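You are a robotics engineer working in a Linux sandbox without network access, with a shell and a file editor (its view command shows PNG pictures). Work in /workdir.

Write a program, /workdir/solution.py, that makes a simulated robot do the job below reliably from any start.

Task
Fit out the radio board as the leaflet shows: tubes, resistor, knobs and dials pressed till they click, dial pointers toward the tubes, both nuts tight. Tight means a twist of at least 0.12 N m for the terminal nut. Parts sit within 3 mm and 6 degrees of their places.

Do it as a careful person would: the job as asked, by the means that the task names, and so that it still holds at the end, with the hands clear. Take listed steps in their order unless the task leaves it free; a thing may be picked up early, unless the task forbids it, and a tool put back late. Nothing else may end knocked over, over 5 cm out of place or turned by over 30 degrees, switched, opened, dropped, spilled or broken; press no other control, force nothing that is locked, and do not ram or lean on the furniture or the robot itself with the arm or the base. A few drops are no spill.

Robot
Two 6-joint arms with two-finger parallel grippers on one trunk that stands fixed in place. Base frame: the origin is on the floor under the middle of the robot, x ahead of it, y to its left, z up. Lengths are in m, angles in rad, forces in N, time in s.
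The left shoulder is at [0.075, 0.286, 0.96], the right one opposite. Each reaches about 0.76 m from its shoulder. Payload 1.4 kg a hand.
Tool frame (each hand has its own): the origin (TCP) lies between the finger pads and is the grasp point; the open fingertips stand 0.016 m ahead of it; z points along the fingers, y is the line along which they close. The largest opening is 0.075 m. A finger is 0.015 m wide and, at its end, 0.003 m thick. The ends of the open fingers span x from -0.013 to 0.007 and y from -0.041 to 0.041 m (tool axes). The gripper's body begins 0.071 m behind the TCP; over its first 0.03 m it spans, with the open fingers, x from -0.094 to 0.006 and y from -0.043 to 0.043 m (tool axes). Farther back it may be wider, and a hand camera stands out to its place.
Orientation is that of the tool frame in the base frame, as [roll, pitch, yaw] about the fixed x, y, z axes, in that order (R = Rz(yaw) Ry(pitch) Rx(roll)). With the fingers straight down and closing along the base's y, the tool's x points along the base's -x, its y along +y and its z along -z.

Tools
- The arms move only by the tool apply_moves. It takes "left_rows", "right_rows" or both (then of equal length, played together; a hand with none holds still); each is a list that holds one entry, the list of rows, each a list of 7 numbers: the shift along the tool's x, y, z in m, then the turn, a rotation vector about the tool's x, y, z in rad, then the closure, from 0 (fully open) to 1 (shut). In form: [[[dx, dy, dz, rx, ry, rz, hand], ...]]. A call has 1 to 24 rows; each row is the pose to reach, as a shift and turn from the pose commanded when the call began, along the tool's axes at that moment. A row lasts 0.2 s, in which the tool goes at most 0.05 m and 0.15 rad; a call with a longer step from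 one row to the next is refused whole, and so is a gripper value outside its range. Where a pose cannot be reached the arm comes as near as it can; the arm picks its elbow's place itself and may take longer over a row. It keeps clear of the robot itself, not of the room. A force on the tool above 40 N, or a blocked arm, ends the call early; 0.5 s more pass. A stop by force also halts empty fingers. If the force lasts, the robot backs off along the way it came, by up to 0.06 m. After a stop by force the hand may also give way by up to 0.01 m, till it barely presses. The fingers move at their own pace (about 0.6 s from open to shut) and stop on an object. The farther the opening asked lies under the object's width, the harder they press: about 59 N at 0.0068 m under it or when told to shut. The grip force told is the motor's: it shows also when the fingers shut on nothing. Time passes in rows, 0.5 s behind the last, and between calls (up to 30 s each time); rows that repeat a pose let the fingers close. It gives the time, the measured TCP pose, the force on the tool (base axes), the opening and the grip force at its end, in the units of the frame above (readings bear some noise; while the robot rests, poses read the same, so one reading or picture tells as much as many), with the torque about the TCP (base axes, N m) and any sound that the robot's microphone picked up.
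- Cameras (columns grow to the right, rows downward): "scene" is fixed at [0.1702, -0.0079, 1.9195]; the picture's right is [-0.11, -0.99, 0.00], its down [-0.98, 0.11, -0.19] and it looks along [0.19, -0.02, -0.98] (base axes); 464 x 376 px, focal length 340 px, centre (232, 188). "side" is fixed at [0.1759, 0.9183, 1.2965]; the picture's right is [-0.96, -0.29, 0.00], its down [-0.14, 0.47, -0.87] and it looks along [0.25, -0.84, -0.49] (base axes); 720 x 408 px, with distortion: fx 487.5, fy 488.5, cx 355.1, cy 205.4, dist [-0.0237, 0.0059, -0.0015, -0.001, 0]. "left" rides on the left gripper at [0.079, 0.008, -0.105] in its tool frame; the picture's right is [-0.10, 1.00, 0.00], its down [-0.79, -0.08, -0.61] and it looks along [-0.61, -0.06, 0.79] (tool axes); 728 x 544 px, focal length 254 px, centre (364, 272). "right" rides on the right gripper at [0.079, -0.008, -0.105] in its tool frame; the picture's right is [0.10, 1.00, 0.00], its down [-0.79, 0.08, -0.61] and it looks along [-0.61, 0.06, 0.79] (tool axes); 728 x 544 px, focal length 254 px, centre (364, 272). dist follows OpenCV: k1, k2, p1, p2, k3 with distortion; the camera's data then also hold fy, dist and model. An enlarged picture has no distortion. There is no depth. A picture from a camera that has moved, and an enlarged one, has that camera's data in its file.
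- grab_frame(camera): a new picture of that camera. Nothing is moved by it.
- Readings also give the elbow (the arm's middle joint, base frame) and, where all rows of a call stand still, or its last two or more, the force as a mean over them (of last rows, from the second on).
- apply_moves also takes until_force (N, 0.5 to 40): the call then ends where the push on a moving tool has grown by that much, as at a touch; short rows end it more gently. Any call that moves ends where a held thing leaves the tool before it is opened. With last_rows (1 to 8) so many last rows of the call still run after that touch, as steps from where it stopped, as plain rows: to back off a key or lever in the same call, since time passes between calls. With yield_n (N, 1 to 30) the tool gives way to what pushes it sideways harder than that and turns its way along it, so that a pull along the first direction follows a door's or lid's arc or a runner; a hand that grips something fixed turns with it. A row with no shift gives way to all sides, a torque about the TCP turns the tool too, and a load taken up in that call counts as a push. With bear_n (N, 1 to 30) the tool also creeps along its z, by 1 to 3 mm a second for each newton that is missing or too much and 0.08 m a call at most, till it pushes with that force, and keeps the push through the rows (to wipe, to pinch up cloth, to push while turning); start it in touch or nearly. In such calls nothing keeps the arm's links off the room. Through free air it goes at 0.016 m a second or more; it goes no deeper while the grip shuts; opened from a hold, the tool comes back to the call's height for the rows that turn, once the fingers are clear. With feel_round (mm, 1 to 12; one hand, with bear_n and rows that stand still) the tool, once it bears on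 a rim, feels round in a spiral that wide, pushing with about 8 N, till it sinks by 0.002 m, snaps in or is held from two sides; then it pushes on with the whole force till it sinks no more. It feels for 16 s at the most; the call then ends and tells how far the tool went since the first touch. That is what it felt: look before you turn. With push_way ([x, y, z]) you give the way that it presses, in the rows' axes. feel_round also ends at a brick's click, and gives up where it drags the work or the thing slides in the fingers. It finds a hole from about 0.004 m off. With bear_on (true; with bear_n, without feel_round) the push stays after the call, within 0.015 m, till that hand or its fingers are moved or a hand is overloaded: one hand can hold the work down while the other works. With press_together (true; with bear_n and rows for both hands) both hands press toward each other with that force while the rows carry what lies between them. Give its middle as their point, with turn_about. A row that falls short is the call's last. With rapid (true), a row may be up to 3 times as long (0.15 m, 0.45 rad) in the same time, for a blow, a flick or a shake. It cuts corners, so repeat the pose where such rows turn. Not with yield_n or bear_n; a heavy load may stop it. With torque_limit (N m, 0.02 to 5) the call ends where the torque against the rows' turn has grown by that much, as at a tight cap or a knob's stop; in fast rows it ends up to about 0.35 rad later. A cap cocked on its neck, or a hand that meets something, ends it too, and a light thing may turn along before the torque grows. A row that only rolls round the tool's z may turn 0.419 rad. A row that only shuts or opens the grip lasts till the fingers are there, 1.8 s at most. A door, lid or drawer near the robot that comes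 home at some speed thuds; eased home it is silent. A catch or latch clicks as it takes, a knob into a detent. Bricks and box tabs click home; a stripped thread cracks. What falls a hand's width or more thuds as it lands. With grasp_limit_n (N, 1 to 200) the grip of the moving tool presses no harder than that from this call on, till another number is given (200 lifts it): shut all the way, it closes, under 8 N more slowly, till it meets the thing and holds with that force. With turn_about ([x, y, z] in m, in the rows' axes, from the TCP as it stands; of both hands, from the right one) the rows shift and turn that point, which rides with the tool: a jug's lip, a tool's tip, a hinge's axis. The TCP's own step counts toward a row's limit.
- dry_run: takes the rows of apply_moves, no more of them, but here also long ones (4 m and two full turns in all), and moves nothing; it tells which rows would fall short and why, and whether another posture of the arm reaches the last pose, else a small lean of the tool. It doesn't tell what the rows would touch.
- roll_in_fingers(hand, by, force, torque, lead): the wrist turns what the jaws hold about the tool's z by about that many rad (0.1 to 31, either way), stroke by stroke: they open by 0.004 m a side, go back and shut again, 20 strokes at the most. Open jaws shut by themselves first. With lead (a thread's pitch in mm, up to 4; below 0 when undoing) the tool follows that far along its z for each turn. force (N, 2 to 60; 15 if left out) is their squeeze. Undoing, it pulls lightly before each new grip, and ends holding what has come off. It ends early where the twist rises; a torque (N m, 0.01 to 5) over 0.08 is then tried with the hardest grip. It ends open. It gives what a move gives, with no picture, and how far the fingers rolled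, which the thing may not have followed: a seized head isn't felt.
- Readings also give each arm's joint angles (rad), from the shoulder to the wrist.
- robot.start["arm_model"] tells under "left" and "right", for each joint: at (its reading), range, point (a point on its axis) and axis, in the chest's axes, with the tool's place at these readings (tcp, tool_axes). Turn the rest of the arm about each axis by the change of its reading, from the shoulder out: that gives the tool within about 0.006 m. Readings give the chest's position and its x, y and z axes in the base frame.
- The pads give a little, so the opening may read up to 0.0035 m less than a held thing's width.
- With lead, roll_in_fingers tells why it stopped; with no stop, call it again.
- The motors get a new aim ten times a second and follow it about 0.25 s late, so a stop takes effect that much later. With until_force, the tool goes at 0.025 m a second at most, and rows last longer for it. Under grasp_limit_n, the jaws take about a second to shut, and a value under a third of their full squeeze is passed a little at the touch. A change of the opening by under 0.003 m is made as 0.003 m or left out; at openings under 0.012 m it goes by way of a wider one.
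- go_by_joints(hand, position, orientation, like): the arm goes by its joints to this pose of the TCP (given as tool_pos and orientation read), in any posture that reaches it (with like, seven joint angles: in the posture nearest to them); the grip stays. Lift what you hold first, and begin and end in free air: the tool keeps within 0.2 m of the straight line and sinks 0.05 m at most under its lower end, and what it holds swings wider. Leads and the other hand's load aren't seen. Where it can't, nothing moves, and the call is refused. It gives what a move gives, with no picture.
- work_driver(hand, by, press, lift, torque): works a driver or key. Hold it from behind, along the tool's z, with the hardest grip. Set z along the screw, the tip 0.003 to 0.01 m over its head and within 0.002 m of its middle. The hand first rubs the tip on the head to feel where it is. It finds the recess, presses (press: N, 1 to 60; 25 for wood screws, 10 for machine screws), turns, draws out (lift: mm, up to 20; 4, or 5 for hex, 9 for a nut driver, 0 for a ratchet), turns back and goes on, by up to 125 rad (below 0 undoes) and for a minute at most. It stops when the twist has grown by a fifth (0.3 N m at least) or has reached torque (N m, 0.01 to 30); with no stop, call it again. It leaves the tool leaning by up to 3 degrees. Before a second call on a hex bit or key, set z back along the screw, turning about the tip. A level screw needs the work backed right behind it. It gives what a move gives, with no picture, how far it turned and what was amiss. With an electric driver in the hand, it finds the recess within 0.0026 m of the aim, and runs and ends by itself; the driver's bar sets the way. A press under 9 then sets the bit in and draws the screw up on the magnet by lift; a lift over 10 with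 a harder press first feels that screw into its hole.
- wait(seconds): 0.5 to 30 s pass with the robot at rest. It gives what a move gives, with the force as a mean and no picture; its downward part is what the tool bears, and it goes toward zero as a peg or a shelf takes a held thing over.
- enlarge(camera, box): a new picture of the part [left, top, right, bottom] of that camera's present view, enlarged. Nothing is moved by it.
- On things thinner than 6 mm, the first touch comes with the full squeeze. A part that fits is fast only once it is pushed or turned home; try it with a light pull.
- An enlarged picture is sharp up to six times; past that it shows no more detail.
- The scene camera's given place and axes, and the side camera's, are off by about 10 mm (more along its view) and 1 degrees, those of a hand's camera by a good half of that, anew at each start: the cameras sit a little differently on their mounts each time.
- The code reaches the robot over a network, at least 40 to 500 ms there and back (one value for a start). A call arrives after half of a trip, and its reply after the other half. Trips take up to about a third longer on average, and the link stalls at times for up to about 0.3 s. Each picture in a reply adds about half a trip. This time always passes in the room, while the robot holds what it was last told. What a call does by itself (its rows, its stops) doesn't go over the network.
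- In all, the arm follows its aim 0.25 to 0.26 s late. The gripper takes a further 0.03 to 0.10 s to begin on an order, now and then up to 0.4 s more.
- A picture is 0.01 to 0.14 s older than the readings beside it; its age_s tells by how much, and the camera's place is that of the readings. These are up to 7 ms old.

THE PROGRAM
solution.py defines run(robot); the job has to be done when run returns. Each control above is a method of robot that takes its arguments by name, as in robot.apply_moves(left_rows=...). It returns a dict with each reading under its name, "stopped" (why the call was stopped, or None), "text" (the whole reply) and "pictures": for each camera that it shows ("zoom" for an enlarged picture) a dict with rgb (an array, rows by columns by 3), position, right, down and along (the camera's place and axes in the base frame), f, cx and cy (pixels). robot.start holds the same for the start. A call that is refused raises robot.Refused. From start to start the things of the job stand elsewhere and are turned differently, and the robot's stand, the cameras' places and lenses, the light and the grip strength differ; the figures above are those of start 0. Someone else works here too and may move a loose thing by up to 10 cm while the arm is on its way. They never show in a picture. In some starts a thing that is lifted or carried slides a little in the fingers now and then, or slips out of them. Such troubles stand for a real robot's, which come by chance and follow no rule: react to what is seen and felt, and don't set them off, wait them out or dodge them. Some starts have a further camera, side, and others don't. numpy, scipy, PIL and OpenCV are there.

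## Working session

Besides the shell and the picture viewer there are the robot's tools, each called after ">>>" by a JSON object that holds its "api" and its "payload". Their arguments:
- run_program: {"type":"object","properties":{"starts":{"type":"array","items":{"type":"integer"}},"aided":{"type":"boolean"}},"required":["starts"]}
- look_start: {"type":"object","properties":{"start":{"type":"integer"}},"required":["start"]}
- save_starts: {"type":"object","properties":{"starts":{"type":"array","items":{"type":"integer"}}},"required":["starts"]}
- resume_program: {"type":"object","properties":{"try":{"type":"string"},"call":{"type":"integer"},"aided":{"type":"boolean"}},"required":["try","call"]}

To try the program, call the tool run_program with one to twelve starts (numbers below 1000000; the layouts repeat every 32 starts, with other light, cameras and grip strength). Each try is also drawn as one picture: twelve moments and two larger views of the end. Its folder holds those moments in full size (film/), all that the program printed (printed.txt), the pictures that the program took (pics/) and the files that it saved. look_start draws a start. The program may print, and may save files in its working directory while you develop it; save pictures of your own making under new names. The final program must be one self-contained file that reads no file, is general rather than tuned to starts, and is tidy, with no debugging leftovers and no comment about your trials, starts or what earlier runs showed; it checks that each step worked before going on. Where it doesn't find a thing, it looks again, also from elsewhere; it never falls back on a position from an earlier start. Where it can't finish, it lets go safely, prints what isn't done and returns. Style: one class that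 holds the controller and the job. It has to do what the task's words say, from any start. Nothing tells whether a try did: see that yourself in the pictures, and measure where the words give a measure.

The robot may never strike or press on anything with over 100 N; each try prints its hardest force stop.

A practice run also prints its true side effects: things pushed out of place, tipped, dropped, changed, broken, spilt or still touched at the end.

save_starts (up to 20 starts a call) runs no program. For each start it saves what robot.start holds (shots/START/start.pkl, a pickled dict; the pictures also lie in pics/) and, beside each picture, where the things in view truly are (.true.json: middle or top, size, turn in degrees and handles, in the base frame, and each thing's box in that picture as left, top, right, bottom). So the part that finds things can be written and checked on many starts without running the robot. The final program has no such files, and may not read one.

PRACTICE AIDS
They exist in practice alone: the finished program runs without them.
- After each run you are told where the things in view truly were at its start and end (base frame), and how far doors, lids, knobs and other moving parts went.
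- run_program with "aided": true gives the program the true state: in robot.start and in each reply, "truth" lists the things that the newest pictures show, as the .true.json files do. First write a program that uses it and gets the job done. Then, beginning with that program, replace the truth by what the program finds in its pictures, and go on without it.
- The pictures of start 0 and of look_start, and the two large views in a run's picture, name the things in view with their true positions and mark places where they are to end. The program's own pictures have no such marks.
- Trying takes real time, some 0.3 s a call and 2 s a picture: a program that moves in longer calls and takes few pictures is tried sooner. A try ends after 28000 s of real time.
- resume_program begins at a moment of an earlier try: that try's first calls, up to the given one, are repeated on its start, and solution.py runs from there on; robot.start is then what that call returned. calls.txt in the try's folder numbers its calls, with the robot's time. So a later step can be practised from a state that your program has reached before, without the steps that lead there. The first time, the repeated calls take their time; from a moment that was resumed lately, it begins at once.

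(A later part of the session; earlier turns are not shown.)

```bash
cd /workdir && cat src/c_control.py
```

```text
class Failed(Exception):
    """A step did not work out."""


class Stopped(Failed):
    """The robot ended a move early."""


class RadioBuilder:
    """Controller of both arms and the job they do."""

    def __init__(self, robot):
        self.robot = robot
        self.reply = robot.start
        self.random = np.random.default_rng(0)
        self.arms = {hand: SimpleNamespace(
            errors=NO_ERRORS, target=self.angles(hand), aim=None, sense=np.zeros(6), told_offsets=[],
            force=FREE, width=OPENING, held=None, grasp=None, first_grasp=None) for hand in SIDE}
        self.sounds = []
        self.sightings = []
        self.board_history = []
        self.parts = [SimpleNamespace(kind=spot.kind, place=spot, pose=None, last_seen=None, seated=False, done=False)
                      for spot in PLACES]
        self.walls, self.racks, self.planned = [], [], []
        self.table = self.doubt = None
        self.board_lost = True

    # Kinematics

    @property
    def board(self):
        x, y, yaw = self.board_history[-1]
        return shift(x, y, TABLE + BOARD_TOP) @ turn(Z, yaw)

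    def angles(self, hand):
        q, mirror = self.reply[hand + "_joint angles"], -SIDE[hand]
        return np.array([mirror * q[0], q[1], q[3], q[4], mirror * (q[5] - np.pi / 2), mirror * q[6]])

    def tool(self, hand, angles=None):
        return tool_pose(hand, self.angles(hand) if angles is None else angles, self.arms[hand].errors)

    def solve(self, hand, pose):
        """Motor angles that truly bring the tool to the pose; NaN where it is out of reach."""
        errors = self.arms[hand].errors
        angles = solve_chain(invert(foot_pose(hand, errors)) @ pose) - errors[:6]
        angles = angles - errors[6:12] * weight_torques(angles)
        return np.where(((angles > LOWEST) & (angles < HIGHEST)).all(-1)[..., None], angles, np.nan)

    # Motion

    def reset_aim(self, hand):
        """Give the arm a known command again; rows are relative to it."""
        arm = self.arms[hand]
        pose = tool_pose(hand, arm.target, NO_ERRORS)
        self.reply = self.robot.go_by_joints(hand=hand, position=pose[:3, 3].tolist(),
                                             orientation=Rotation.from_matrix(pose[:3, :3]).as_euler("xyz").tolist())
        arm.aim, arm.sense = arm.target, np.zeros(6)

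    def send(self, hand, aims):
        """Command these motor angles one after the other, in rows that the robot takes."""
        arm = self.arms[hand]
        rows = [arm.aim]
        for aim in aims:
            poses = chain(np.linspace(rows[-1], aim, 11))[-1]
            steps = 10 * to_step(invert(poses[:-1]) @ poses[1:])
            sweep = max(length(steps[:, :3]).max() / 0.048, length(steps[:, 3:]).max() / 0.145,
                        abs((aim - rows[-1]) / JOINT_STEP).max())
            share = np.linspace(0, 1, 2 + (sweep > 1) * int(1.35 * sweep))[1:, None]
            rows += list(rows[-1] + (aim - rows[-1]) * (share + share ** 2 * (3 - 2 * share) * 2) / 3)
        for first in range(1, len(rows), 24):
            steps = to_step(invert(chain(arm.aim)[-1]) @ chain(np.array(rows[first:first + 24]))[-1])
            closure = np.full(len(steps), np.clip(1 - arm.width / OPENING, 0, 1))
            self.reply = self.robot.apply_moves(**{hand + "_rows": [np.c_[steps, closure].tolist()]})
            arm.aim = rows[first + len(steps) - 1]
            self.sounds.append(self.reply.get("heard"))
            if self.reply["stopped"]:
                arm.aim, arm.target, arm.force = None, self.angles(hand), FREE
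                raise Stopped(self.reply["stopped"])

    def play(self, hand, path, force=FREE):
        """Follow motor angles, leading each joint by its friction and by what it gives under a growing push."""
        arm, aims = self.arms[hand], []
        if arm.aim is None:
            self.reset_aim(hand)
        point = np.r_[middle_of(arm.held.kind, invert(arm.grasp)) if arm.held else FINGERTIP, 1]
        for target, push in zip(path, np.linspace(arm.force, force, len(path) + 1)[1:]):
            arm.sense = np.clip(arm.sense + (target - arm.target) / (0.1 * DEG), -1, 1)
            arm.target, frames = target, chain(target)
            give = joint_torques(frames, (frames[-1] @ point)[:3], push) / STIFFNESS
            aims.append(target + FRICTION_LAG * arm.sense + give)
        arm.force = force
        self.send(hand, aims)

    def ease_in(self, hand, pose, onward):
        """Creep up to a pose as if on the way onward, so that friction holds each joint back alike every time."""
        arm = self.arms[hand]
        angles, farther = self.line(hand, pose, pose)[-1], self.line(hand, pose, onward)[-1]
        arm.target, arm.sense, arm.force = angles, np.where(farther - angles > -0.03 * DEG, 1.0, -1.0), FREE
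        self.send(hand, [angles + arm.sense * (FRICTION_LAG - share * RUN_UP) for share in (1, 1, 0.6, 0.35, 0.18, 0.07, 0)])

    def line(self, hand, start, end, spacing=8 * MM):
        """Motor angles along a straight move of the tool."""
        step = to_step(invert(start) @ end)
        count = int(max(length(step[:3]) / spacing, length(step[3:]) / 0.1)) + 1
        path = self.solve(hand, start @ to_pose(np.linspace(0, 1, count + 1)[1:, None] * step))
        if np.isnan(path).any():
            raise Failed("the way leads out of reach")
        return path

    # Looking

    def camera(self, hand, angles=None):
        return self.tool(hand, angles) @ camera_mount(hand, self.arms[hand].errors)

    def look(self, hand, points=None, box=None):
        """A view from a hand's camera, enlarged to just hold the given points."""
        arm, lens = self.arms[hand], self.robot.start["pictures"][hand]
        size = np.array(lens["rgb"].shape[1::-1])
        if points is not None:
            whole = SimpleNamespace(pose=self.camera(hand), focal=lens["f"], centre=np.array([lens["cx"], lens["cy"]]))
            pixels = np.clip(project(whole, points), 0, size)
            span = size * np.clip((np.ptp(pixels, axis=0) / size).max(), 1 / 6, 1)
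            corner = np.clip((pixels.min(0) + pixels.max(0) - span) / 2, 0, size - span)
            box = np.r_[corner, corner + span]
        if box is None:
            picture = self.robot.grab_frame(camera=hand)["pictures"][hand]
        else:
            picture = self.robot.enlarge(camera=hand, box=np.round(box, 2).tolist())["pictures"]["zoom"]
        told = shift(*picture["position"])
        told[:3, :3] = Rotation.from_matrix(np.array([picture[key] for key in ("right", "down", "along")]).T).as_matrix()
        # The told camera pose gives steadier motor angles than their readings, but for an offset.
        told = told @ invert(MOUNT[hand])
        arm.told_offsets.append((told - tool_pose(hand, self.angles(hand), NO_ERRORS))[:3, 3])
        angles = solve_chain(invert(foot_pose(hand, NO_ERRORS)) @ shift(*-np.mean(arm.told_offsets[-20:], 0)) @ told)
        angles = self.angles(hand) if np.isnan(angles).any() else angles
        view = SimpleNamespace(hand=hand, angles=angles, pose=self.camera(hand, angles), focal=picture["f"],
                               centre=np.array([picture["cx"], picture["cy"]]),
                               image=np.sqrt(picture["rgb"].astype(np.float32) / 255 + 0.01),
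                               clear=np.zeros(picture["rgb"].shape[:2], np.uint8), smoothed={})
        view.clear[3:-3, 3:-3] = 255
        return view

    def hide_hand(self, view):
        for corners in finger_corners(self.reply[view.hand + "_width"]) + [BODY]:
            hide(view, carry(self.tool(view.hand, view.angles), corners))
        return view

    # Calibration

    def move_board(self, pose):
        """Take the board to lie at this pose from now on, with the parts that sit on it."""
        seated = [(part, invert(self.board) @ part.pose) for part in self.parts if part.seated and part.pose is not None]
        self.board_history.append(np.r_[pose[:2, 3], heading_of(pose)])
        self.board_lost = False
        for part, seat in seated:
            part.pose = self.board @ seat

    def remember_board(self, view, fit):
        """Keep a sighting of the board, weighed by what its edges tell and by the joints' play."""
        nudged = self.camera(view.hand, view.angles + np.eye(6) * 0.08 * DEG)
        play = to_step(invert(fit.pose) @ view.pose @ invert(nudged) @ fit.pose)
        spread = (np.linalg.inv(fit.information + certainty(50, 50, 50, 20, 20, 20)) + play.T @ play
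                  + np.linalg.inv(certainty(0.2, 0.2, 0.2, 0.04, 0.04, 0.04)))
        self.sightings.append((view.hand, view.angles, invert(fit.pose) @ view.pose,
                               np.linalg.inv(np.linalg.cholesky(spread)), len(self.board_history) - 1))

    def calibrate(self):
        """Fit both arms' errors and the board's places to all sightings."""
        groups = {hand: [np.array(column) for column in zip(*[s[1:] for s in self.sightings if s[0] == hand])]
                  for hand in SIDE}

        def misfit(values):
            scaled, places = values[:48].reshape(2, 24), values[48:].reshape(-1, 3)
            boards = shift(places[:, 0], places[:, 1], TABLE + BOARD_TOP) @ turn(Z, places[:, 2])
            misses = [scaled.ravel()]
            for hand, errors in zip(SIDE, scaled * ARM_SPREAD):
                if groups[hand]:
                    angles, seen, weight, place = groups[hand]
                    cameras = tool_pose(hand, angles, errors) @ camera_mount(hand, errors)
                    misses.append((weight @ to_step(seen @ invert(cameras) @ boards[place])[..., None]).ravel())
            return np.concatenate(misses)

        guess = np.concatenate([arm.errors / ARM_SPREAD for arm in self.arms.values()] + self.board_history)
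        values = least_squares(misfit, guess, loss="soft_l1", f_scale=2.5, x_scale="jac", ftol=1e-4).x
        for arm, scaled in zip(self.arms.values(), values[:48].reshape(2, 24)):
            arm.errors = scaled * ARM_SPREAD
        self.board_history = list(values[48:].reshape(-1, 3))

    def sight_board(self, hand, points=None, box=None):
        """Look for the board and use what is seen for the calibration."""
        view = self.hide_hand(self.look(hand, points, box))
        fit = search_board(view, ([self.board] if self.board_history else []) + spot_board(view)[:3])
        note('sight', hand, fit and (fit.share, fit.count))
        if fit:
            if self.board_lost:
                self.move_board(fit.pose)
            self.remember_board(view, fit)
            self.calibrate()
        return fit

    def calibration_poses(self, hand, count):
        """Very different postures, high over the table, that all see the board."""
        draw, many = self.random.uniform, 4000
        x, y = self.board[0, 3] + draw(-0.2, 0.08, many), self.board[1, 3] + draw(-0.25, 0.25, many)
        tools = shift(x, y, draw(0.9, 0.99, many)) @ pointing(
            outward(hand, x, y) + draw(-1.2, 1.2, many), draw(-0.1, 0.9, many), draw(-1.8, 1.8, many))
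        angles = self.solve(hand, tools)
        marks = carry(invert(tools @ MOUNT[hand]) @ self.board, np.array([(u, v, 10) for _, u, v in FIXTURES]) * MM)
        across, down = abs(marks[..., 0] / marks[..., 2]), marks[..., 1] / marks[..., 2]
        seen = (across < 1.3) & (down > -1) & (down < np.minimum(0.35, 2 * across - 0.2)) & (length(marks) < 0.33)
        high = carry(tools, hand_balls(0)[:, :3])[..., 2].min(1) > 0.875
        angles = angles[((seen & (marks[..., 2] > 0)).mean(1) > 0.7) & high & (x > 0.27) & (x < 0.55)
                        & (abs(y) < 0.26) & (angles[:, 2] > 0.6) & ~np.isnan(angles).any(1)]
        chosen = [self.arms[hand].target]
        for limit in [1.0] + [np.inf] * (count - 1):
            novelty = length((angles[:, None] - np.array(chosen)) * (2, 1.5, 1, 1, 1, 0.7)).min(1)
            chosen.append(angles[np.argmax(novelty * (novelty < limit))])
        return chosen[1:]

    def overlook_board(self, hand):
        """Look for the board from high above until it shows."""
        side = SIDE[hand]
        for x, y, heading in ((0.36, 0.08, -0.2), (0.3, 0.0, -0.3), (0.38, 0.14, -0.6), (0.3, 0.16, 0.0)):
            self.play(hand, [self.solve(hand, shift(x, y * side, 0.98) @ pointing(heading * side, 0.12))])
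            if self.sight_board(hand, box=(80, 0, 648, 424)):
                return
        raise Failed("the board is not to be seen")

    def calibrate_arm(self, hand):
        self.overlook_board(hand)
        for angles in self.calibration_poses(hand, 6):
            self.play(hand, [angles])
            self.sight_board(hand, carry(self.board, np.array(grid((-0.17, 0.17), (-0.09, 0.09), (0,))).T))
        self.play(hand, [PARKED])
```

```bash
cd /workdir && cat src/d_plan.py
```

```text
    # Keeping clear

    def things(self, without=None):
        """Obstacles on and around the table."""
        blocks = [PLATFORM] + self.walls + self.racks + self.planned + [place_block(self.board, item) for item in BOARD_BLOCKS]
        return blocks + [item for part in self.parts if part is not without and part.pose is not None
                         for item in blocks_of(part.kind, part.pose)]

    def obstacles(self, hand, without=None):
        """Everything that this arm must not touch; the other one is parked whenever it moves."""
        centres, _ = self.balls(OTHER[hand], PARKED, OPENING)
        return self.things(without) + [block(shift(*centre), 0, 0, -0.05, 0.05, 0.075)
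                                       for centre in centres[[0, 52, 58, 59, 63]]]

    def balls(self, hand, angles, width, load=None):
        """Centres and radii of balls that cover the arm from the forearm on, and what it carries."""
        errors = self.arms[hand].errors
        frames = chain(angles + errors[:6] + errors[6:12] * weight_torques(angles))
        foot = foot_pose(hand, errors)
        groups = [(frames[-1], hand_balls(width))] + [(frames[k], balls) for k, balls in LINK_BALLS.items()]
        groups += [] if load is None else [(frames[-1], load)]
        return (np.concatenate([carry(foot @ frame, balls[:, :3]) for frame, balls in groups], -2),
                np.concatenate([balls[:, 3] for _, balls in groups]))

    def clearances(self, hand, angles, obstacles):
        """Room around each ball of the arm and of the part that it holds."""
        arm = self.arms[hand]
        width, load = arm.width, None
        if arm.held:
            width, balls = jaws(arm.held.kind, 0), arm.held.kind.balls
            load = np.c_[carry(invert(arm.grasp), balls[:, :3]), balls[:, 3]]
        centres, radii = self.balls(hand, angles, width, load)
        return distance_to(obstacles, centres) - radii

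    def park(self, hand):
        if abs(self.arms[hand].target - PARKED).max() > 0.05:
            self.travel(hand, PARKED)

    def wander(self, hand, angles):
        """Postures near the given ones, mostly with the tool higher or drawn back."""
        draw, count = self.random.uniform, len(angles)
        spread = draw(0.01, 0.12, count)
        shake = self.random.normal(size=(count, 6)) * spread[:, None]
        moved = self.solve(hand, shift(z=draw(0, 0.06 + spread)) @ self.tool(hand, angles) @ shift(z=-draw(0, spread))
                           @ to_pose(shake * (0.5, 0.5, 0.5, 2, 2, 2)))
        bent = np.clip(angles + shake * (2, 1, 2, 4, 4, 4) - np.outer(spread, (0, 3, 0, 0, 0, 0)), LOWEST, HIGHEST)
        return np.where(np.isnan(moved).any(1, keepdims=True), bent, moved)

    def travel(self, hand, goal):
        """Move to these motor angles by a short way that keeps clear of everything; ways are grown from both ends."""
        if np.isnan(goal).any():
            raise Failed("the goal is out of reach")
        self.park(OTHER[hand])
        ends, obstacles = np.array([self.arms[hand].target, goal]), self.obstacles(hand)
        room = self.clearances(hand, ends, obstacles)

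        def is_clear(starts, stops):
            angles = np.linspace(starts, stops, 17, axis=1)[:, 1:]
            away = abs(angles[:, :, None] - ends).max(-1)[..., None]
            needed = np.minimum((room - 2 * MM + 0.03 * away).min(2), 22 * MM)
            return (self.clearances(hand, angles, obstacles) > needed).all((1, 2))

        trees = [[end[None]] for end in ends]
        for _ in range(12):
            tips = [np.array([way[-1] for way in tree]) for tree in trees]
            spent = [np.array([length(np.diff(way, axis=0)).sum() + 0.2 * len(way) for way in tree]) for tree in trees]
            totals = spent[0][:, None] + spent[1] + length(tips[0][:, None] - tips[1])
            pairs = np.argsort((totals * self.random.uniform(1, 1.5, totals.shape)).ravel())[:120]
            out, back = np.unravel_index(pairs[np.argsort(totals.flat[pairs])], totals.shape)
            for k in np.flatnonzero(is_clear(tips[0][out], tips[1][back]))[:1]:
                return self.play(hand, np.vstack([trees[0][out[k]][1:], trees[1][back[k]][::-1]]))
            for tree, tip in zip(trees, tips):
                parents = self.random.integers(len(tree), size=40)
                grown = self.wander(hand, tip[parents])
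                tree += [np.vstack([tree[parents[k]], grown[k]]) for k in np.flatnonzero(is_clear(tip[parents], grown))]
        raise Failed("there is no free way")

    def vantage(self, hand, point, cost, distance):
        """Motor angles from which the camera sees the point well; cost rates the way from point to camera."""
        draw, count = self.random.uniform, 6000
        tools = pointing(outward(hand, *point[:2]) + draw(-1.6, 1.6, count), draw(-0.3, 1.1, count),
                         1.5 * draw(-1, 1, count) ** 3)
        ray = unit(np.c_[draw(-0.5, 0.5, count), draw(-0.75, -0.15, count), np.ones(count)])
        seen = carry(MOUNT[hand], ray * draw(*distance, count)[:, None])
        tools[:, :3, 3] = point - (tools[:, :3, :3] @ seen[..., None])[..., 0]
        angles, eyes = self.solve(hand, tools), (tools @ MOUNT[hand])[:, :3, 3]
        costs = cost(eyes - point) + 0.1 * length(angles - self.arms[hand].target)
        order = np.argsort(costs)[:np.isfinite(costs).sum()]
        obstacles = self.obstacles(hand)
        for first in range(0, len(order), 200):
            batch = order[first:first + 200]
            sight = point + unit(eyes[batch] - point)[:, None] * np.linspace(0.055, distance[0], 8)[:, None]
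            free = ((self.clearances(hand, angles[batch], obstacles).min(1) > 25 * MM)
                    & (distance_to(obstacles, sight).min(1) > 8 * MM))
            if free.any():
                return costs[batch[free][0]], angles[batch[free][0]], hand
        return np.inf, None, hand

    # Choosing grasps

    def rate_poses(self, hand, tools, obstacles, width, care=1.0):
        """Cost of having the tool at these poses: small where there is room and the joints are free."""
        angles, costs = self.solve(hand, tools), np.full(len(tools), np.inf)
        reached = ~np.isnan(angles).any(1)
        if reached.any():
            centres, radii = self.balls(hand, angles[reached], width)
            needed = 0.4 * MM + 0.05 * length(centres - tools[reached, None, :3, 3])
            spare = (distance_to(obstacles, centres) - radii - needed) / (2 * MM + needed)
            slack = np.minimum(angles - LOWEST, HIGHEST - angles)[reached]
            crowding = np.sqrt(np.exp(-2 * np.maximum(spare, -1)).sum(1))
            costs[reached] = np.where(spare.min(1) > care - 1, crowding + np.exp(-slack / 0.12).sum(1), np.inf)
        return costs

    def rate_grasps(self, hand, part, poses, grasps, headroom):
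        """Cost of taking the part from these poses or leaving it there, with so much room above them."""
        tools = poses @ grasps
        costs = np.where(tools[:, 2, 2] < -0.25, 0.0, np.inf)
        others, care = self.obstacles(hand, without=part), 0.5 if self.arms[hand].held else 1.0
        stages = ((tools, GAP, 1.0), (tools @ shift(z=-BACK_OFF), GAP, 0.2), (tools @ shift(z=-BACK_OFF / 2), GAP, 0.2),
                  (shift(z=headroom) @ tools, 0, 0.2))
        for stage, gap, weight in stages:
            alive = np.isfinite(costs)
            costs[alive] += weight * self.rate_poses(hand, stage[alive], others, jaws(part.kind, gap), care)
        return costs

    def holds(self, hand, part, pose, headroom):
        """Grasps that this hand can take on the part at the pose, with their costs."""
        values, found = self.random.random((30000, 5)), []
        for _ in range(3):
            grasps, contact = to_grasps(part.kind, values)
            wanted = min(13 * MM, 0.9 * np.ptp(part.kind.grip[1:]))
            costs = np.where(contact > 0.3 * wanted, 2.5 * np.maximum(1 - contact / wanted, 0), np.inf)
            alive = np.flatnonzero(np.isfinite(costs) & ((pose @ grasps)[:, 2, 2] < -0.25))
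            alive = alive[~np.isnan(self.solve(hand, pose @ grasps[alive])).any(1)][:2500]
            balls = hand_balls(jaws(part.kind, GAP))
            own = distance_to(blocks_of(part.kind, shift(z=2)), carry(shift(z=2) @ grasps[alive], balls[:, :3]))
            alive = alive[(own - balls[:, 3]).min(1) > 1.5 * MM]
            end_on = np.clip((unit((grasps[alive] @ MOUNT[hand])[:, :3, 3])[:, 2] - 0.9) / 0.07, 0, 1)
            costs = costs[alive] + 1.5 * end_on + self.rate_grasps(hand, part, pose, grasps[alive], headroom)
            good = np.isfinite(costs)
            found.append((grasps[alive][good], costs[good]))
            if good.sum() > 500 or not len(alive):
                break
            values = self.random.choice(values[alive][good | ~good.any()], 6000) + self.random.normal(size=(6000, 5)) * (
                0.15, 0.02, 0.015, 0.15, 0.15)
            values = np.where(np.arange(5) == 1, values % 1, np.clip(values, 0, 1))
        return tuple(np.concatenate(column) for column in zip(*found))

    def best_at(self, hand, part, holds, poses, headroom, count):
        """For each pose, the best of these holds there: its cost in all, the grasp and the part's turn."""
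        grasps, costs = holds
        if not len(costs):
            return np.full(len(poses), np.inf), poses, poses
        odds = np.exp(-(costs - costs.min()) / 1.5)
        chosen = self.random.choice(len(costs), len(poses) * count, p=odds / odds.sum())
        spins, period = self.random.uniform(0, 2 * np.pi, len(chosen)), part.kind.period
        spun = np.repeat(poses, count, 0) @ turn(Z, period * np.round(spins / period) if period else spins)
        totals = costs[chosen] + self.rate_grasps(hand, part, spun, grasps[chosen], headroom)
        best = totals.reshape(-1, count).argmin(1) + count * np.arange(len(poses))
        return totals[best], grasps[chosen][best], spun[best]

    def stopovers(self, part):
        """Poses in which the part can rest on the bare table, and the cost of going on from each to its seat."""
        draw, kind_of_part = self.random.uniform, part.kind
        inner = cv2.erode(np.uint8(self.table), np.ones((41, 41))) > 0
        spots = self.random.choice(MAP[inner & (abs(MAP_Y) < 0.48) & (MAP_X < 0.62)], 1500)
        rests = self.random.choice([rest for rest in kind_of_part.rests if rest is not IN_RACK and rest is not ON_PINS], len(spots))
        poses = shift(*spots.T) @ turn(Z, draw(0, 7, len(spots))) @ rests @ turn(Z, draw(0, 7, len(spots)))
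        room = gap_to(self.things(part), carry(poses, kind_of_part.balls[:, :3])) - kind_of_part.balls[:, 3]
        poses = poses[room.min(1) > 15 * MM][:200]
        seat, headroom = self.board @ part.place.seat, part.place.headroom
        costs = [self.best_at(hand, part, self.holds(hand, part, seat, headroom), poses, LIFT, 80)[0] for hand in SIDE]
        # Where a second stopover is needed, it helps to be near the robot's middle and rolled toward a good one.
        costs, roll = np.min(costs, 0), np.arctan2(poses[:, 2, 1], poses[:, 2, 0])
        rolling = abs(wrap(roll[:, None] - roll, kind_of_part.period)) if kind_of_part.period else 0
        onward = (np.minimum(costs, 30) + 10 * rolling).min(-1)
        return poses, np.minimum(costs, onward + 8 + 10 * length(poses[:, :2, 3] - (0.35, 0)))

    def plan_pick(self, part, stopovers=None):
        """A hand and grasp that take the part to its seat, or else to one of the stopovers given with them; or None."""
        holds = {hand: self.holds(hand, part, part.pose, LIFT) for hand in SIDE}

        def best(poses, onward, headroom, count):
            options = []
            for hand in SIDE:
                costs, grasps, _ = self.best_at(hand, part, holds[hand], poses, headroom, count)
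                options.append(((costs + onward).min(), hand, grasps[np.argmin(costs + onward)]))
            return min(options, key=first_of)

        direct = (np.inf,) if stopovers else best((self.board @ part.place.seat)[None], 0, part.place.headroom, 5000)
        note('plan', {hand: (len(holds[hand][1]), holds[hand][1].min(initial=99)) for hand in SIDE}, 'direct', direct[:2])
        if direct[0] < 6:
            return *direct[1:], None
        stopovers = stopovers or self.stopovers(part)
        detour = best(*stopovers, LIFT, 60)
        note('detour', detour[:2], stopovers[1].min())
        if np.isinf(min(direct[0], detour[0])):
            return None
        return (*direct[1:], None) if direct[0] < detour[0] + 2 else (*detour[1:], stopovers)

    def destination(self, hand, poses, onward, headroom):
        """The best of these poses for the part as it is held now, or None if there is no room for the hand."""
        arm = self.arms[hand]
        count = 8 if arm.held.kind.period else max(60, 1000 // len(poses))
        costs, _, spun = self.best_at(hand, arm.held, (arm.grasp[None], np.zeros(1)), poses, headroom, count)
        note('destination', (costs + onward).min())
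        return spun[np.argmin(costs + onward)] if np.isfinite(costs).any() else None

    def plan_drag(self, part):
        """A hand, its pose just over the part's far edge and the way to draw the part, in the part's frame and the room's."""
        draw, count, options = self.random.uniform, 6000, []
        kind_of_part, middle = part.kind, middle_of(part.kind, part.pose)
        for hand, side in SIDE.items():
            headings = outward(hand, *middle[:2]) + 2.2 * draw(-1, 1, count) ** 3
            tools, facing = to_touches(kind_of_part, part.pose, headings, draw(0.5, 1.25, count),
                                       self.random.choice((-np.pi / 2, 0, np.pi / 2), count))
            tools = shift(*(-2 * MM * facing).T) @ tools
            ways = (turn(Z, headings + draw(-0.6, 0.6, count)) @ (-1, 0, 0, 0))[:, :3] * draw(0.025, 0.1, count)[:, None]
            # A steep side hooks the part well, but would tip a tall one.
            costs = (40 * length((middle + ways)[:, :2] - (0.42, 0.28 * side)) - 3 * (facing * unit(ways)).sum(1)
                     * (1 if middle[2] - TABLE < kind_of_part.radius * 1.2 else 0))
            things, obstacles = self.things(part), self.obstacles(hand, without=part)
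            for stage in [shift(*(share * ways).T) for share in (0, 0.3, 0.65, 1)]:
                alive = np.isfinite(costs)
                room = gap_to(things, carry(stage[alive] @ part.pose, kind_of_part.balls[:, :3])) - kind_of_part.balls[:, 3]
                now = gap_to(things, carry(part.pose, kind_of_part.balls[:, :3])) - kind_of_part.balls[:, 3]
                costs[alive] += np.where(room.min(1) > min(now.min() - 1 * MM, 4 * MM), 0, np.inf)
                costs[alive] += 0.4 * self.rate_poses(hand, stage[alive] @ tools[alive], obstacles, 0)
            for stage in (tools @ shift(z=-BACK_OFF), shift(*(ways + (0, 0, LIFT)).T) @ tools):
                alive = np.isfinite(costs)
                costs[alive] += 0.1 * self.rate_poses(hand, stage[alive], obstacles, 0)
            options.append((costs.min(), hand, invert(part.pose) @ tools[costs.argmin()], ways[costs.argmin()]))
        cost, *plan = min(options, key=first_of)
        note('drag', cost, plan[0], describe(part.pose @ plan[1]), plan[2] * 1e3)
        if np.isinf(cost):
            raise Failed("it is out of reach")
        return plan
```

```bash
cd /workdir && sed -n 168,295p src/b_model.py
```

```text
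def fit_edges(views, edges_for, pose, information, reaches, slack=0.0):
    """Move a model onto its edges in the views, held near the first pose by the prior information.

    Many trial moves are refined side by side. Gives the best one's pose, the share
    of its edges that were found, their number and what they tell.
    """
    first = pose
    for reach in np.multiply(reaches, MM):
        found = np.vstack([find_edges(view, edges_for(eye_in(view, pose)), pose, reach) for view in views])
        gradient, noise, offsets, strengths = found[:, :6], np.hypot(found[:, 6], slack), found[:, 7:10], found[:, 10:]
        products = (gradient[:, :, None] * gradient[:, None]).reshape(-1, 36)
        moved = to_step(invert(first) @ pose)
        spread = np.linalg.inv(information + gradient.T @ gradient / (len(found) + 1) / (0.3 * reach) ** 2)
        steps = TRIALS @ np.linalg.cholesky(spread).T
        for share in (0.4, 0.25, 0.15, 0.1, 0.1, 0.1):
            misses = (offsets - (steps @ gradient.T)[..., None]) / np.maximum(share * reach, 1.5 * noise)[:, None]
            agreement = strengths / (1 + misses ** 2) ** 2
            weights = agreement / (2 * noise[:, None]) ** 2
            told = (weights.sum(-1) @ products).reshape(-1, 6, 6)
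            pull = (weights * offsets).sum(-1) @ gradient - information @ moved
            steps = np.linalg.solve(told + information, pull[..., None])[..., 0]
        counts = (strengths * np.exp(-0.5 * misses ** 2)).max(-1).sum(-1)
        best = np.argmax(counts - 2 * (((moved + steps) @ information) * (moved + steps)).sum(-1))
        pose = pose @ to_pose(steps[best])
    return SimpleNamespace(pose=pose, share=counts[best] / max(len(found), 10), count=counts[best], information=told[best])


TRIALS = np.random.default_rng(0).normal(size=(24, 6)) * np.linspace(0, 1, 24)[:, None] ** 0.3


def certainty(*spreads):
    """Information matrix from the spreads of three shifts (mm) and three turns (degrees)."""
    return np.diag(1 / (np.array(spreads) * np.repeat([MM, DEG], 3)) ** 2)


# Maps of the table seen from above: rows run along x, columns along y.
CELL = 2.5 * MM
MAP_X, MAP_Y = np.meshgrid(np.arange(0.12, 0.88, CELL), np.arange(-0.72, 0.72, CELL), indexing="ij")
MAP = np.stack([MAP_X, MAP_Y, np.full_like(MAP_X, TABLE)], -1)


def map_pixels(view, height):
    return project(view, MAP + (0, 0, height - TABLE))


def match(terms_at, yaws, allowed, count):
    """Scores and poses on the table, best first, at which maps are high at given offsets (map, x, y)."""
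    best, turns = np.zeros(MAP_X.shape), np.zeros(MAP_X.shape)
    for yaw in yaws:
        terms = terms_at(yaw)
        offsets = np.round(carry(turn(Z, yaw), np.array([(x, y, 0) for _, x, y in terms])) / CELL).astype(int)
        score = sum(np.roll(term[0], -offset[:2], (0, 1)) for term, offset in zip(terms, offsets)) / len(terms)
        turns[score > best], best = yaw, np.maximum(best, score)
    best, matches = best * allowed, []
    for _ in range(count):
        at = np.unravel_index(best.argmax(), best.shape)
        matches.append((best[at], shift(*MAP[at]) @ turn(Z, turns[at])))
        best[length(MAP - MAP[at]) < 0.025] = 0
    return matches


def spot_board(view):
    """Likely board poses, best first: where dark sockets, pale coil bases and washers lie in their pattern."""
    grey = np.log(view.image.mean(-1))
    patterns = []
    for places, radius, height, sign in ((SOCKETS, 15, 14, -1), (COIL_PLACES, 20, 10, 1), (SHAFTS, 8, 3, 1)):
        pixels = map_pixels(view, TABLE + BOARD_TOP + height * MM)
        above, cells = sample(grey, pixels), radius * MM / CELL
        blob = sign * (blur(above, 0.5 * cells) - blur(above, 1.1 * cells))
        slope = np.hypot(*np.gradient(blur(above, 0.8 * cells))) * cells
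        evidence = np.clip((blob - slope) / 0.06, 0, 1) * (sample(view.clear, pixels) == 255)
        patterns += [(blur(cv2.dilate(evidence, np.ones((5, 5))), 1.5), x * MM, y * MM) for x, y in places]
    matches = []
    for yaw in np.arange(0, 360, 2) * DEG:
        score = 0
        for evidence, x, y in patterns:
            offset = np.round((turn(Z, yaw) @ (x, y, 0, 1))[:2] / CELL).astype(int)
            score = score + np.roll(evidence, -offset, (0, 1))
        at = np.unravel_index(score.argmax(), score.shape)
        matches.append((score[at], shift(MAP_X[at], MAP_Y[at], TABLE + BOARD_TOP) @ turn(Z, yaw)))
    return [pose for _, pose in sorted(matches, key=lambda match: -match[0])[:6]]


def search_board(view, guesses):
    """Fit the board from rough guesses, shaking them a little until one fit is convincing."""
    shakes = np.random.default_rng(0).normal(size=(8, 6)) * np.repeat([4 * MM, 2.5 * DEG], 3) * (1, 1, 2, 1, 1, 0.3)
    best = None
    for shake in [np.zeros(6), *shakes]:
        for guess in guesses:
            fit = fit_edges([view], board_edges, guess @ to_pose(shake), certainty(15, 15, 15, 3, 3, 3),
                            (9, 7, 5, 4, 3, 2, 1.5, 1))
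            if best is None or fit.count > best.count:
                best = fit
            if best.share > 0.48 and best.count > 60:
                return best
    return best if best.share > 0.38 and best.count > 60 else None


def tool_pose(hand, angles, errors):
    """True tool pose of an arm with these errors at these motor angles."""
    bent = angles + errors[:6] + errors[6:12] * weight_torques(angles)
    return foot_pose(hand, errors) @ chain(bent)[-1]


def foot_pose(hand, errors):
    return shift(0.06, 0.3 * SIDE[hand], 0.96) @ to_pose(errors[12:18])


def camera_mount(hand, errors):
    return MOUNT[hand] @ to_pose(errors[18:24])


NO_ERRORS = np.zeros(24)


def block(pose, half_x, half_y, bottom, top, radius=0.0):
    """Obstacle: an upright box in the pose's frame, widened by a radius; a cylinder where the box is thin."""
    return invert(pose @ shift(z=(bottom + top) / 2)), np.array([half_x, half_y, (top - bottom) / 2]), radius


def distance_to(obstacles, points):
    """Distance from each point to the table or the nearest obstacle; those far from it are left out."""
    flat = points.reshape(-1, 3)
    columns, nearest = np.ascontiguousarray(flat.T, np.float32), flat[:, 2] - TABLE
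    for inverse, half, radius in obstacles:
        centre = -inverse[:3, 3] @ inverse[:3, :3]
        reach = half @ abs(inverse[:3, :3]) + radius + 0.05
        near = np.flatnonzero(columns[2] < np.float32(centre[2] + reach[2]))
```

```bash
cd /workdir && cat src/e_find.py src/f_handle.py
```

```text
    # Finding things

    def survey(self):
        """Views of the whole table from both hands."""
        views = []
        for hand, side in SIDE.items():
            for x, y, heading, lean in OUTLOOKS:
                angles = self.solve(hand, shift(x, y * side, 0.98) @ pointing(heading * side, lean))
                if not np.isnan(angles).any() and self.clearances(hand, angles, self.obstacles(hand)).min() > 15 * MM:
                    self.travel(hand, angles)
                    views.append(self.hide_hand(self.look(hand, box=WIDE)))
        return views

    def view_of(self, points, elevation, distance, earlier):
        """Go and look at these points from about this elevation, and from another side than in the earlier views."""
        middle = points.mean(0)

        def cost(rays):
            alike = sum(np.maximum(unit(rays) @ unit(view.pose[:3, 3] - middle) - 0.75, 0) for view in earlier)
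            return 2 * abs(np.arcsin(unit(rays)[:, 2]) - elevation) + 4 * length(rays) + 6 * alike

        _, angles, hand = min((self.vantage(hand, middle, cost, distance) for hand in SIDE), key=first_of)
        if angles is None:
            raise Failed("there is no place to look from")
        self.travel(hand, angles)
        return self.hide_hand(self.look(hand, points))

    def search(self, views, parts, least):
        """Find in these views where the given parts lie, if they show with at least this merit."""
        fixed = self.walls + [place_block(self.board, BOARD_BLOCKS[0])]
        for view in views:
            view.wood, view.usual = wood_map(view, self.table, fixed + self.racks)
        maps = {height * MM: tint_maps(views, height * MM) for height in (7, 17, 35, 60)}
        for kind_of_part in KINDS.values():
            lost = [part for part in parts if part.kind is kind_of_part]
            if lost:
                taken = fixed + [item for part in self.parts if part.pose is not None
                                 for item in blocks_of(part.kind, part.pose)]
                poses = search_parts(views, maps, kind_of_part, self.table, taken, self.doubt, len(lost), least)
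                # Those nearest to the row of sockets go first, before tall tubes stand beside them.
                poses.sort(key=lambda pose: length(((invert(self.board) @ pose)[:2, 3] - (0, 0.1)) * (0.4, 1)))
                for part, pose in zip(lost, poses):
                    part.pose, part.last_seen = pose, middle_of(part.kind, pose)
                note('found', kind_of_part.name, [middle_of(kind_of_part, pose) * 1e3 for pose in poses])

    def take_stock(self):
        """Calibrate the arms and find the board, its surroundings and the parts."""
        for hand, arm in self.arms.items():
            arm.width = 0.0
            self.play(hand, [PARKED])
        for hand in SIDE:
            self.calibrate_arm(hand)
        views = self.survey()
        self.walls, self.racks, self.table = spot_furniture(views, self.board)
        self.doubt = 0.15 * np.clip(length(MAP - self.board[:3, 3]) / 0.1 - 5.2, 0, 1.5)
        self.search(views, self.parts, 0.4)

    def examine(self, part):
        """Look closely at a loose part, from several sides if need be; tells whether it is really there."""
        kind_of_part, views = part.kind, []
        for remaining in (2, 1, 0):
            elevation = 24 if kind_of_part.extras else 55
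            views.append(self.view_of(corners_of(kind_of_part, part.pose, 20 * MM), elevation * DEG, (0.16, 0.4), views))
            middle = shift(*middle_of(kind_of_part, part.pose))
            ends = (0,) if is_upright(part.pose) else (0, np.pi)
            fits = [max((check_part(views, kind_of_part, shift(*shake) @ middle @ turn(Z, end) @ invert(middle) @ part.pose)
                         for shake in np.array([(0, 0), (1, 0), (-1, 0), (0, 1), (0, -1)]) * 9 * MM), key=first_of)
                    for end in ends]
            share, pose = max(fits, key=first_of)
            lead = np.inf
            if kind_of_part.period and share > 0.5:
                lead, pose = max((find_spin(views[-1], kind_of_part, self.refit(views[-1], kind_of_part, pose).pose)
                                  for good, pose in fits if good > 0.8 * share), key=first_of)
            note('examine', views[-1].hand, [fit[0] for fit in fits], lead, (middle_of(kind_of_part, pose) - middle[:3, 3]) * 1e3)
            if share > 0.45:
                part.pose, part.last_seen = pose, middle_of(kind_of_part, pose)
                if (share > 0.6 or len(views) > 1) and (lead > 2 or not remaining):
                    return True
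            elif len(views) > 1 or share < 0.3:
                break
        self.doubt += 0.12 * (length((MAP - part.last_seen)[..., :2]) < 0.03)
        return False

    def locate(self, part):
        """Make sure where a loose part lies: if it is not where it was, look round there and then everywhere."""
        for wider in (False, False, True, True):
            if part.pose is not None and self.examine(part):
                return
            part.pose, views = None, []
            if wider or part.last_seen is None:
                self.search(self.survey(), [part], 0.3)
            else:
                for _ in range(3):
                    views.append(self.view_of(square_round(np.r_[part.last_seen[:2], TABLE], 0.13), 70 * DEG, (0.28, 0.45), views))
                self.search(views, [part], 0.6)
        raise Failed("it is not to be found")

    def refit(self, view, kind_of_part, pose):
        """Fit a resting part closely, near a known pose."""
        return fit_part(view, kind_of_part, pose, resting(kind_of_part, pose, 4, 1, 0.4, 6), (7, 4, 2, 1), 0.3 * MM)

    def fit_board(self, view):
        """The board's pose as it shows in a view, whatever may hide some of it."""
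        arm, clear = self.arms[view.hand], view.clear.copy()
        self.hide_hand(view)
        for part in self.parts:
            pose = self.tool(view.hand, view.angles) @ invert(arm.grasp) if part is arm.held else part.pose
            for item in [] if pose is None else blocks_of(part.kind, pose):
                hide(view, block_points(item))
        for spread, reaches in ((3, (6, 3, 1.5, 0.8, 0.5)), (8, (14, 9, 6, 3, 1.5, 0.8, 0.5))):
            fit = fit_edges([view], board_edges, self.board, certainty(spread, spread, 2, 0.4, 0.4, spread / 6), reaches)
            note('  board', S(invert(self.board) @ fit.pose), fit.share, fit.count)
            if fit.share > 0.35:
                view.clear = clear
                if length((fit.pose - self.board)[:2, 3]) > 7 * MM:
                    self.move_board(fit.pose)
                return fit.pose
        self.board_lost = True
        raise Failed("the board does not show where it was")

    def see_held(self, hand, around=None):
        """Measure how the part sits in the fingers, in a view that also shows the surroundings of a point."""
        arm = self.arms[hand]
        kind_of_part = arm.held.kind
        points = corners_of(kind_of_part, self.tool(hand) @ invert(arm.grasp), 8 * MM)
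        view = self.look(hand, points if around is None else np.vstack([points, square_round(around, 0.06)]))
        tool, taken = self.tool(hand, view.angles), invert(arm.first_grasp)
        steady, slid = (fit_part(view, kind_of_part, tool @ taken,
                                 reframe(certainty(slide, 1.5, slide, 0.7, swivel, 0.7), taken), reaches, 0.3 * MM)
                        for slide, swivel, reaches in ((1.5, 0.6, (4, 2, 1, 0.6)), (6, 8, (12, 7, 4, 2, 1, 0.6))))
        fit = slid if slid.share > steady.share + 0.06 else steady
        lead, spun = find_spin(view, kind_of_part, fit.pose) if kind_of_part.period else (0, None)
        pose = spun if lead > 2 else fit.pose
        note('  held', S(arm.first_grasp @ invert(tool) @ pose), (steady.share, slid.share), lead)
        if fit.share < 0.33:
            raise Failed("it does not show in the fingers")
        arm.grasp = invert(pose) @ tool
        arm.first_grasp = arm.grasp if fit is slid else invert(pose) @ fit.pose @ arm.first_grasp
        return view

    def measure(self, hand, seat):
        """Where the held part is, in the board's frame."""
        view = self.see_held(hand, (self.board @ seat)[:3, 3])
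        return invert(self.fit_board(view)) @ self.tool(hand, view.angles) @ invert(self.arms[hand].grasp)

    def see_seated(self, part, hand=None):
        """How far a part on the board is off its known pose, and that pose, as this hand or a fresh view shows it."""
        points = np.vstack([square_round(part.pose[:3, 3], 0.06), corners_of(part.kind, part.pose, 5 * MM)])
        view = self.hide_hand(self.look(hand, points)) if hand else self.view_of(points, 45 * DEG, (0.16, 0.4), [])
        seat = invert(self.board) @ part.pose
        expected = self.fit_board(view) @ seat
        # The mount holds it from the sides, which settles what one view leaves open.
        fit = fit_part(view, part.kind, expected, resting(part.kind, expected, 1, 3, 1.5, 3), (6, 3, 1.5, 1), 0.2 * MM)
        note('seated', S(invert(expected) @ fit.pose), fit.share)
        return invert(expected) @ fit.pose if fit.share > 0.3 else None, expected

    # Handling

    def aimed(self, hand):
        return self.tool(hand, self.arms[hand].target)

    def grip(self, hand, width):
        arm = self.arms[hand]
        arm.width = width
        self.play(hand, [arm.target], arm.force)
        return self.reply[hand + "_width"]

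    def glide(self, hand, pose, spacing=8 * MM, force=FREE):
        """Move the tool straight to a pose."""
        self.play(hand, self.line(hand, self.aimed(hand), pose, spacing), force)

    def bear(self, hand, force, steps=3):
        """Push with a force, by aiming as far off as the soft joints give."""
        self.play(hand, [self.arms[hand].target] * steps, force)

    def close_in(self, hand, part, grasp):
        """Bring the tool by sight to a pose in a resting part's frame."""
        self.travel(hand, self.solve(hand, part.pose @ grasp @ shift(z=-BACK_OFF)))
        for back in (BACK_OFF / 3, 0, 0, 0):
            view = self.hide_hand(self.look(hand, corners_of(part.kind, part.pose, 8 * MM)))
            fit = self.refit(view, part.kind, part.pose)
            note('  see', S(invert(part.pose) @ fit.pose), fit.share)
            if fit.share < 0.33 or length(fit.pose[:3, 3] - part.pose[:3, 3]) > 12 * MM:
                raise Failed("it is no longer where it was")
            part.pose = fit.pose
            tool, goal = self.tool(hand, view.angles), part.pose @ grasp @ shift(z=-back)
            miss = (invert(tool) @ goal)[:3, 3]
            if length(miss * (1, 0.6, 1)) < 1.5 * MM:
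                break
            self.glide(hand, shift(*(goal - tool)[:3, 3] * 0.7) @ self.aimed(hand) if length(miss) < 6 * MM else goal)
        note(' near', miss * 1e3)

    def drag(self, part):
        """Draw a part that no grasp reaches toward open ground, under the shut fingertips."""
        hand, touch, way = self.plan_drag(part)
        self.grip(hand, 0)
        self.close_in(hand, part, touch)
        self.bear(hand, (0, 0, -2.5), 5)
        part.pose = shift(*way) @ part.pose
        self.glide(hand, shift(*way) @ self.aimed(hand), 4 * MM, (0, 0, -2.5))
        self.bear(hand, FREE)
        self.glide(hand, shift(z=LIFT) @ self.aimed(hand))

    def take(self, hand, part, grasp):
        """Close in on a part and grip it."""
        arm = self.arms[hand]
        self.grip(hand, jaws(part.kind, GAP))
        self.close_in(hand, part, grasp)
        width = self.grip(hand, 0)
        note('gripped', width * 1e3)
        if not -5 * MM < width - jaws(part.kind, 0) < 2 * MM:
            self.grip(hand, jaws(part.kind, GAP))
            raise Failed("the fingers did not close on it properly")
        arm.grasp = arm.first_grasp = centred(invert(part.pose) @ self.tool(hand))
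        arm.held, part.pose = part, None

    def pick(self, hand, part, grasp):
        """Take a part, lift it and see how it sits in the fingers."""
        self.take(hand, part, grasp)
        self.glide(hand, shift(z=LIFT) @ self.aimed(hand))
        self.see_held(hand)

    def let_go(self, hand, pose):
        """Leave the held part at this pose."""
        arm = self.arms[hand]
        self.bear(hand, FREE, 2)
        part, arm.held = arm.held, None
        part.pose, part.last_seen = pose, middle_of(part.kind, pose)
        self.grip(hand, jaws(part.kind, GAP))
        self.glide(hand, self.aimed(hand) @ shift(z=-BACK_OFF))

    def set_down(self, hand, stopovers=None):
        """Put the held part on the bare table, where it can be taken up well again."""
        arm = self.arms[hand]
        pose = self.destination(hand, *(stopovers or self.stopovers(arm.held)), LIFT)
        if pose is None:
            raise Failed("there is no room to put it down")
        self.travel(hand, self.solve(hand, shift(z=LIFT) @ pose @ arm.grasp))
        self.see_held(hand)
        self.glide(hand, shift(z=5 * MM) @ pose @ arm.grasp)
        self.glide(hand, shift(z=-1.5 * MM) @ pose @ arm.grasp, 2 * MM)
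        self.let_go(hand, pose)

    def align(self, hand, seat, play):
        """Bring the held part by sight to a pose on the board."""
        arm, goal = self.arms[hand], self.aimed(hand)
        for gain in (1, 0.7, 0.5, 0.5, 0.5, 0.5):
            self.ease_in(hand, goal, shift(z=-HOVER) @ goal)
            seen = self.measure(hand, seat)
            miss = to_step(invert(seen) @ settle_spin(arm.held.kind, seat, seen))
            note(' align', (seen - seat)[:3, 3] * 1e3, miss[3:] / DEG)
            if length(miss[:3]) > 25 * MM or length(miss[3:]) > 25 * DEG:
                raise Failed("it has shifted in the fingers")
            if length((seen - seat)[:3, 3] * (1, 1, 0.2)) < play and length(miss[3:] * (1, 1, 0.7)) < 1.5 * DEG:
                break
            goal = goal @ invert(arm.grasp) @ to_pose(gain * miss) @ arm.grasp
        return seen

    def enter(self, hand, spot, seat):
        """Lower the held part into its mount; where it lands beside it, lift it and correct the aim."""
        self.travel(hand, self.solve(hand, self.board @ shift(z=spot.headroom) @ seat @ self.arms[hand].grasp))
        if spot.headroom > spot.entry + 20 * MM:
            self.align(hand, shift(z=spot.headroom) @ seat, 2.5 * MM)
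        self.glide(hand, shift(z=spot.entry + HOVER - spot.headroom) @ self.aimed(hand))
        offset = np.zeros(2)
        for attempt in range(7):
            seen = self.align(hand, shift(*offset, spot.entry + HOVER) @ seat, 1 * MM)
            top = self.aimed(hand)
            self.glide(hand, shift(z=spot.lowered - (seen - seat)[2, 3]) @ top, 2 * MM)
            if spot.guided:
                self.bear(hand, (0, 0, -4), 4)
            miss = (self.measure(hand, seat) - seat)[:3, 3]
            note(' probe', miss * 1e3, self.reply[hand + '_wrist_force'], self.sounds[-2:])
            if spot.guided and spot.entry - miss[2] > max(2.5 * MM, 0.32 * spot.entry) and length(miss[:2]) < 4 * MM:
                return self.glide(hand, shift(z=-spot.lowered) @ self.aimed(hand), force=(0, 0, -4))
            if not spot.guided and miss[2] < spot.lowered + 4 * MM and length(miss[:2]) < 1.5 * MM:
                return None
            self.glide(hand, top)
            offset = np.clip(offset - 0.6 * miss[:2] + self.random.normal(size=2) * 0.25 * MM * attempt, -3 * MM, 3 * MM)
        raise Failed("it does not go into its place")

    def press(self, hand):
        """Push the held part harder and harder; tells whether it clicked."""
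        for force in PUSHES:
            if "snap" not in str(self.sounds):
                with suppress(Stopped):
                    self.bear(hand, force)
                note(' press', force, self.sounds[-1], self.reply[hand + '_wrist_force'], self.reply['stopped'] and 'stop')
        return "snap" in str(self.sounds)

    def press_home(self, hand, part, seat):
        """Press the held part until it clicks. Where no click is heard, a light pull tells whether it is fast."""
        height = 0.0
        if not self.press(hand):
            self.bear(hand, FREE)
            height = (self.measure(hand, seat) - seat)[2, 3]
            self.glide(hand, shift(z=height + 8 * MM) @ self.aimed(hand), 3 * MM)
            part.seated = (self.measure(hand, seat) - seat)[2, 3] < height + 3 * MM
            note(' pull', height * 1e3, part.seated)
            if not part.seated:
                raise Failed("it does not click")
            self.glide(hand, shift(z=-8 * MM) @ self.aimed(hand))
        self.let_go(hand, self.board @ shift(z=height) @ seat)
        if height > 1.5 * MM:
            raise Failed("it sticks short of its place")

    def insert(self, hand, part, pose):
        """Put the held part in its place, let go of it and make sure that it is there."""
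        seat = invert(self.board) @ pose
        self.sounds = []
        self.enter(hand, part.place, seat)
        if part.place.snaps:
            part.seated = True
            return self.press_home(hand, part, seat)
        self.let_go(hand, self.board @ seat)
        for witness in (hand, None):
            error, _ = self.see_seated(part, witness)
            if error is not None and length(error[:3, 3]) < 3 * MM and length(to_step(error)[3:]) < 5 * DEG:
                part.seated = True
                return None
        part.pose = part.pose if error is None else part.pose @ error
        raise Failed("it does not sit right")

    def press_again(self, part):
        """Take a part that sticks in its mount anew, and press it home."""
        options = [(cost, hand, grasp) for hand in SIDE for grasp, cost in zip(*self.holds(hand, part, part.pose, LIFT))]
        if not options:
            raise Failed("no grasp reaches it")
        _, hand, grasp = min(options, key=first_of)
        seat = invert(self.board) @ part.pose
        seat[2, 3] = part.place.seat[2, 3]
        self.sounds = []
        self.take(hand, part, grasp)
        self.press_home(hand, part, seat)

    # Tightening

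    def plan_strokes(self, part):
        """The hand, and its grasps in clockwise order, that give the longest free stroke round a nut."""
        seat, best = self.board @ part.place.seat, (0, None, None)
        for hand in SIDE:
            obstacles = self.obstacles(hand, without=part)
            for lean in np.arange(-0.6, 1.1, 0.1):
                grasps = (shift(z=part.kind.grip[1:].mean()) @ pointing(-np.arange(NOTCHES) * 2 * np.pi / NOTCHES, lean)
                          @ shift(2.5 * MM, 0, -8.5 * MM))
                free = sum(self.rate_poses(hand, shift(z=depth) @ seat @ grasps, obstacles, jaws(part.kind, 4 * MM))
                           for depth in (0, -THREAD, LIFT)) < 15
                runs = np.array([np.roll(free, -k) for k in range(NOTCHES // 2)]).cumprod(0).sum(0)
                merit = (runs.max() - 3) * (1 - 0.3 * abs(lean))
                if merit > best[0]:
                    best = merit, hand, np.roll(grasps, -runs.argmax(), 0)[:runs.max()]
        if best[1] is None:
            raise Failed("there is no room to turn it")
        note('strokes', best[1], len(best[2]), describe(seat @ best[2][len(best[2]) // 2]))
        return best[1:]

    def sweep(self, hand, poses):
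        """Pass through these tool poses; gives the twist about the vertical that is felt at the end."""
        angles = self.solve(hand, poses)
        if np.isnan(angles).any(1).all():
            raise Failed("the way leads out of reach")
        self.play(hand, angles[~np.isnan(angles).any(1)])
        return self.reply[hand + "_ft_torque"][2]

    def tighten(self, part):
        """Run a nut down in a light grip, which slips once it is seated, and then pull it tight in a hard one."""
        hand, grasps = self.plan_strokes(part)
        loose, middle = jaws(part.kind, 4 * MM), len(grasps) // 2
        seat = self.board @ part.place.seat
        part.pose = shift(z=part.pose[2, 3] - seat[2, 3]) @ seat
        self.grip(hand, loose)
        self.travel(hand, self.solve(hand, shift(z=LIFT) @ part.pose @ grasps[middle]))
        self.glide(hand, shift(z=12 * MM) @ part.pose @ grasps[middle])
        self.glide(hand, self.see_seated(part, hand)[1] @ grasps[middle])
        self.sweep(hand, self.aimed(hand) @ invert(grasps[middle]) @ grasps[:middle][::-1])
        advance, idle, passes = PITCH * (len(grasps) - 1) / NOTCHES, [], 0
        for stroke in range(int(1.8 * THREAD / advance)):
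            if stroke % round(PITCH / advance) == 0:
                error, pose = self.see_seated(part, hand)
                if error is None:
                    raise Failed("it does not show on its post")
                part.pose, pose = part.pose @ shift(z=error[2, 3]), pose @ shift(z=error[2, 3])
            nearly_down = len(idle) > 1 and seat[2, 3] - part.pose[2, 3] > THREAD - 1.2 * MM
            way = pose @ shift(z=-np.linspace(0, advance, len(grasps))) @ grasps
            self.grip(hand, jaws(part.kind, -1.8 * MM))
            idle.append(self.sweep(hand, way[:-2] if nearly_down else way))
            if nearly_down:
                passes = passes + 1 if self.pull_tight(hand, pose, way[-3], np.median(idle)) else 0
            note(' stroke', stroke, (seat - part.pose)[2, 3] * 1e3, idle[-1], passes, self.reply[hand + '_width'])
            self.grip(hand, loose)
            if passes == 2:
                return self.glide(hand, shift(z=LIFT) @ self.aimed(hand))
            if not passes:
                part.pose, pose = part.pose @ shift(z=-advance), pose @ shift(z=-advance)
            self.sweep(hand, way[-3 if nearly_down else -1::-1])
        raise Failed("it does not get tight")

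    def pull_tight(self, hand, pose, tool, idle):
        """Turn a nut on by small steps in the hardest grip; tells whether the twist rose as at a tight one."""
        self.grip(hand, 0)
        for angle in np.arange(3, 16, 3) * DEG:
            twist = self.sweep(hand, pose @ turn(Z, [-angle, -angle]) @ invert(pose) @ tool) - idle
            note('  twist', twist, self.sounds[-1])
            if twist > TWIST:
                return True
            if angle > 5 * DEG and twist < 0.3 * TWIST:
                break
        return False
```

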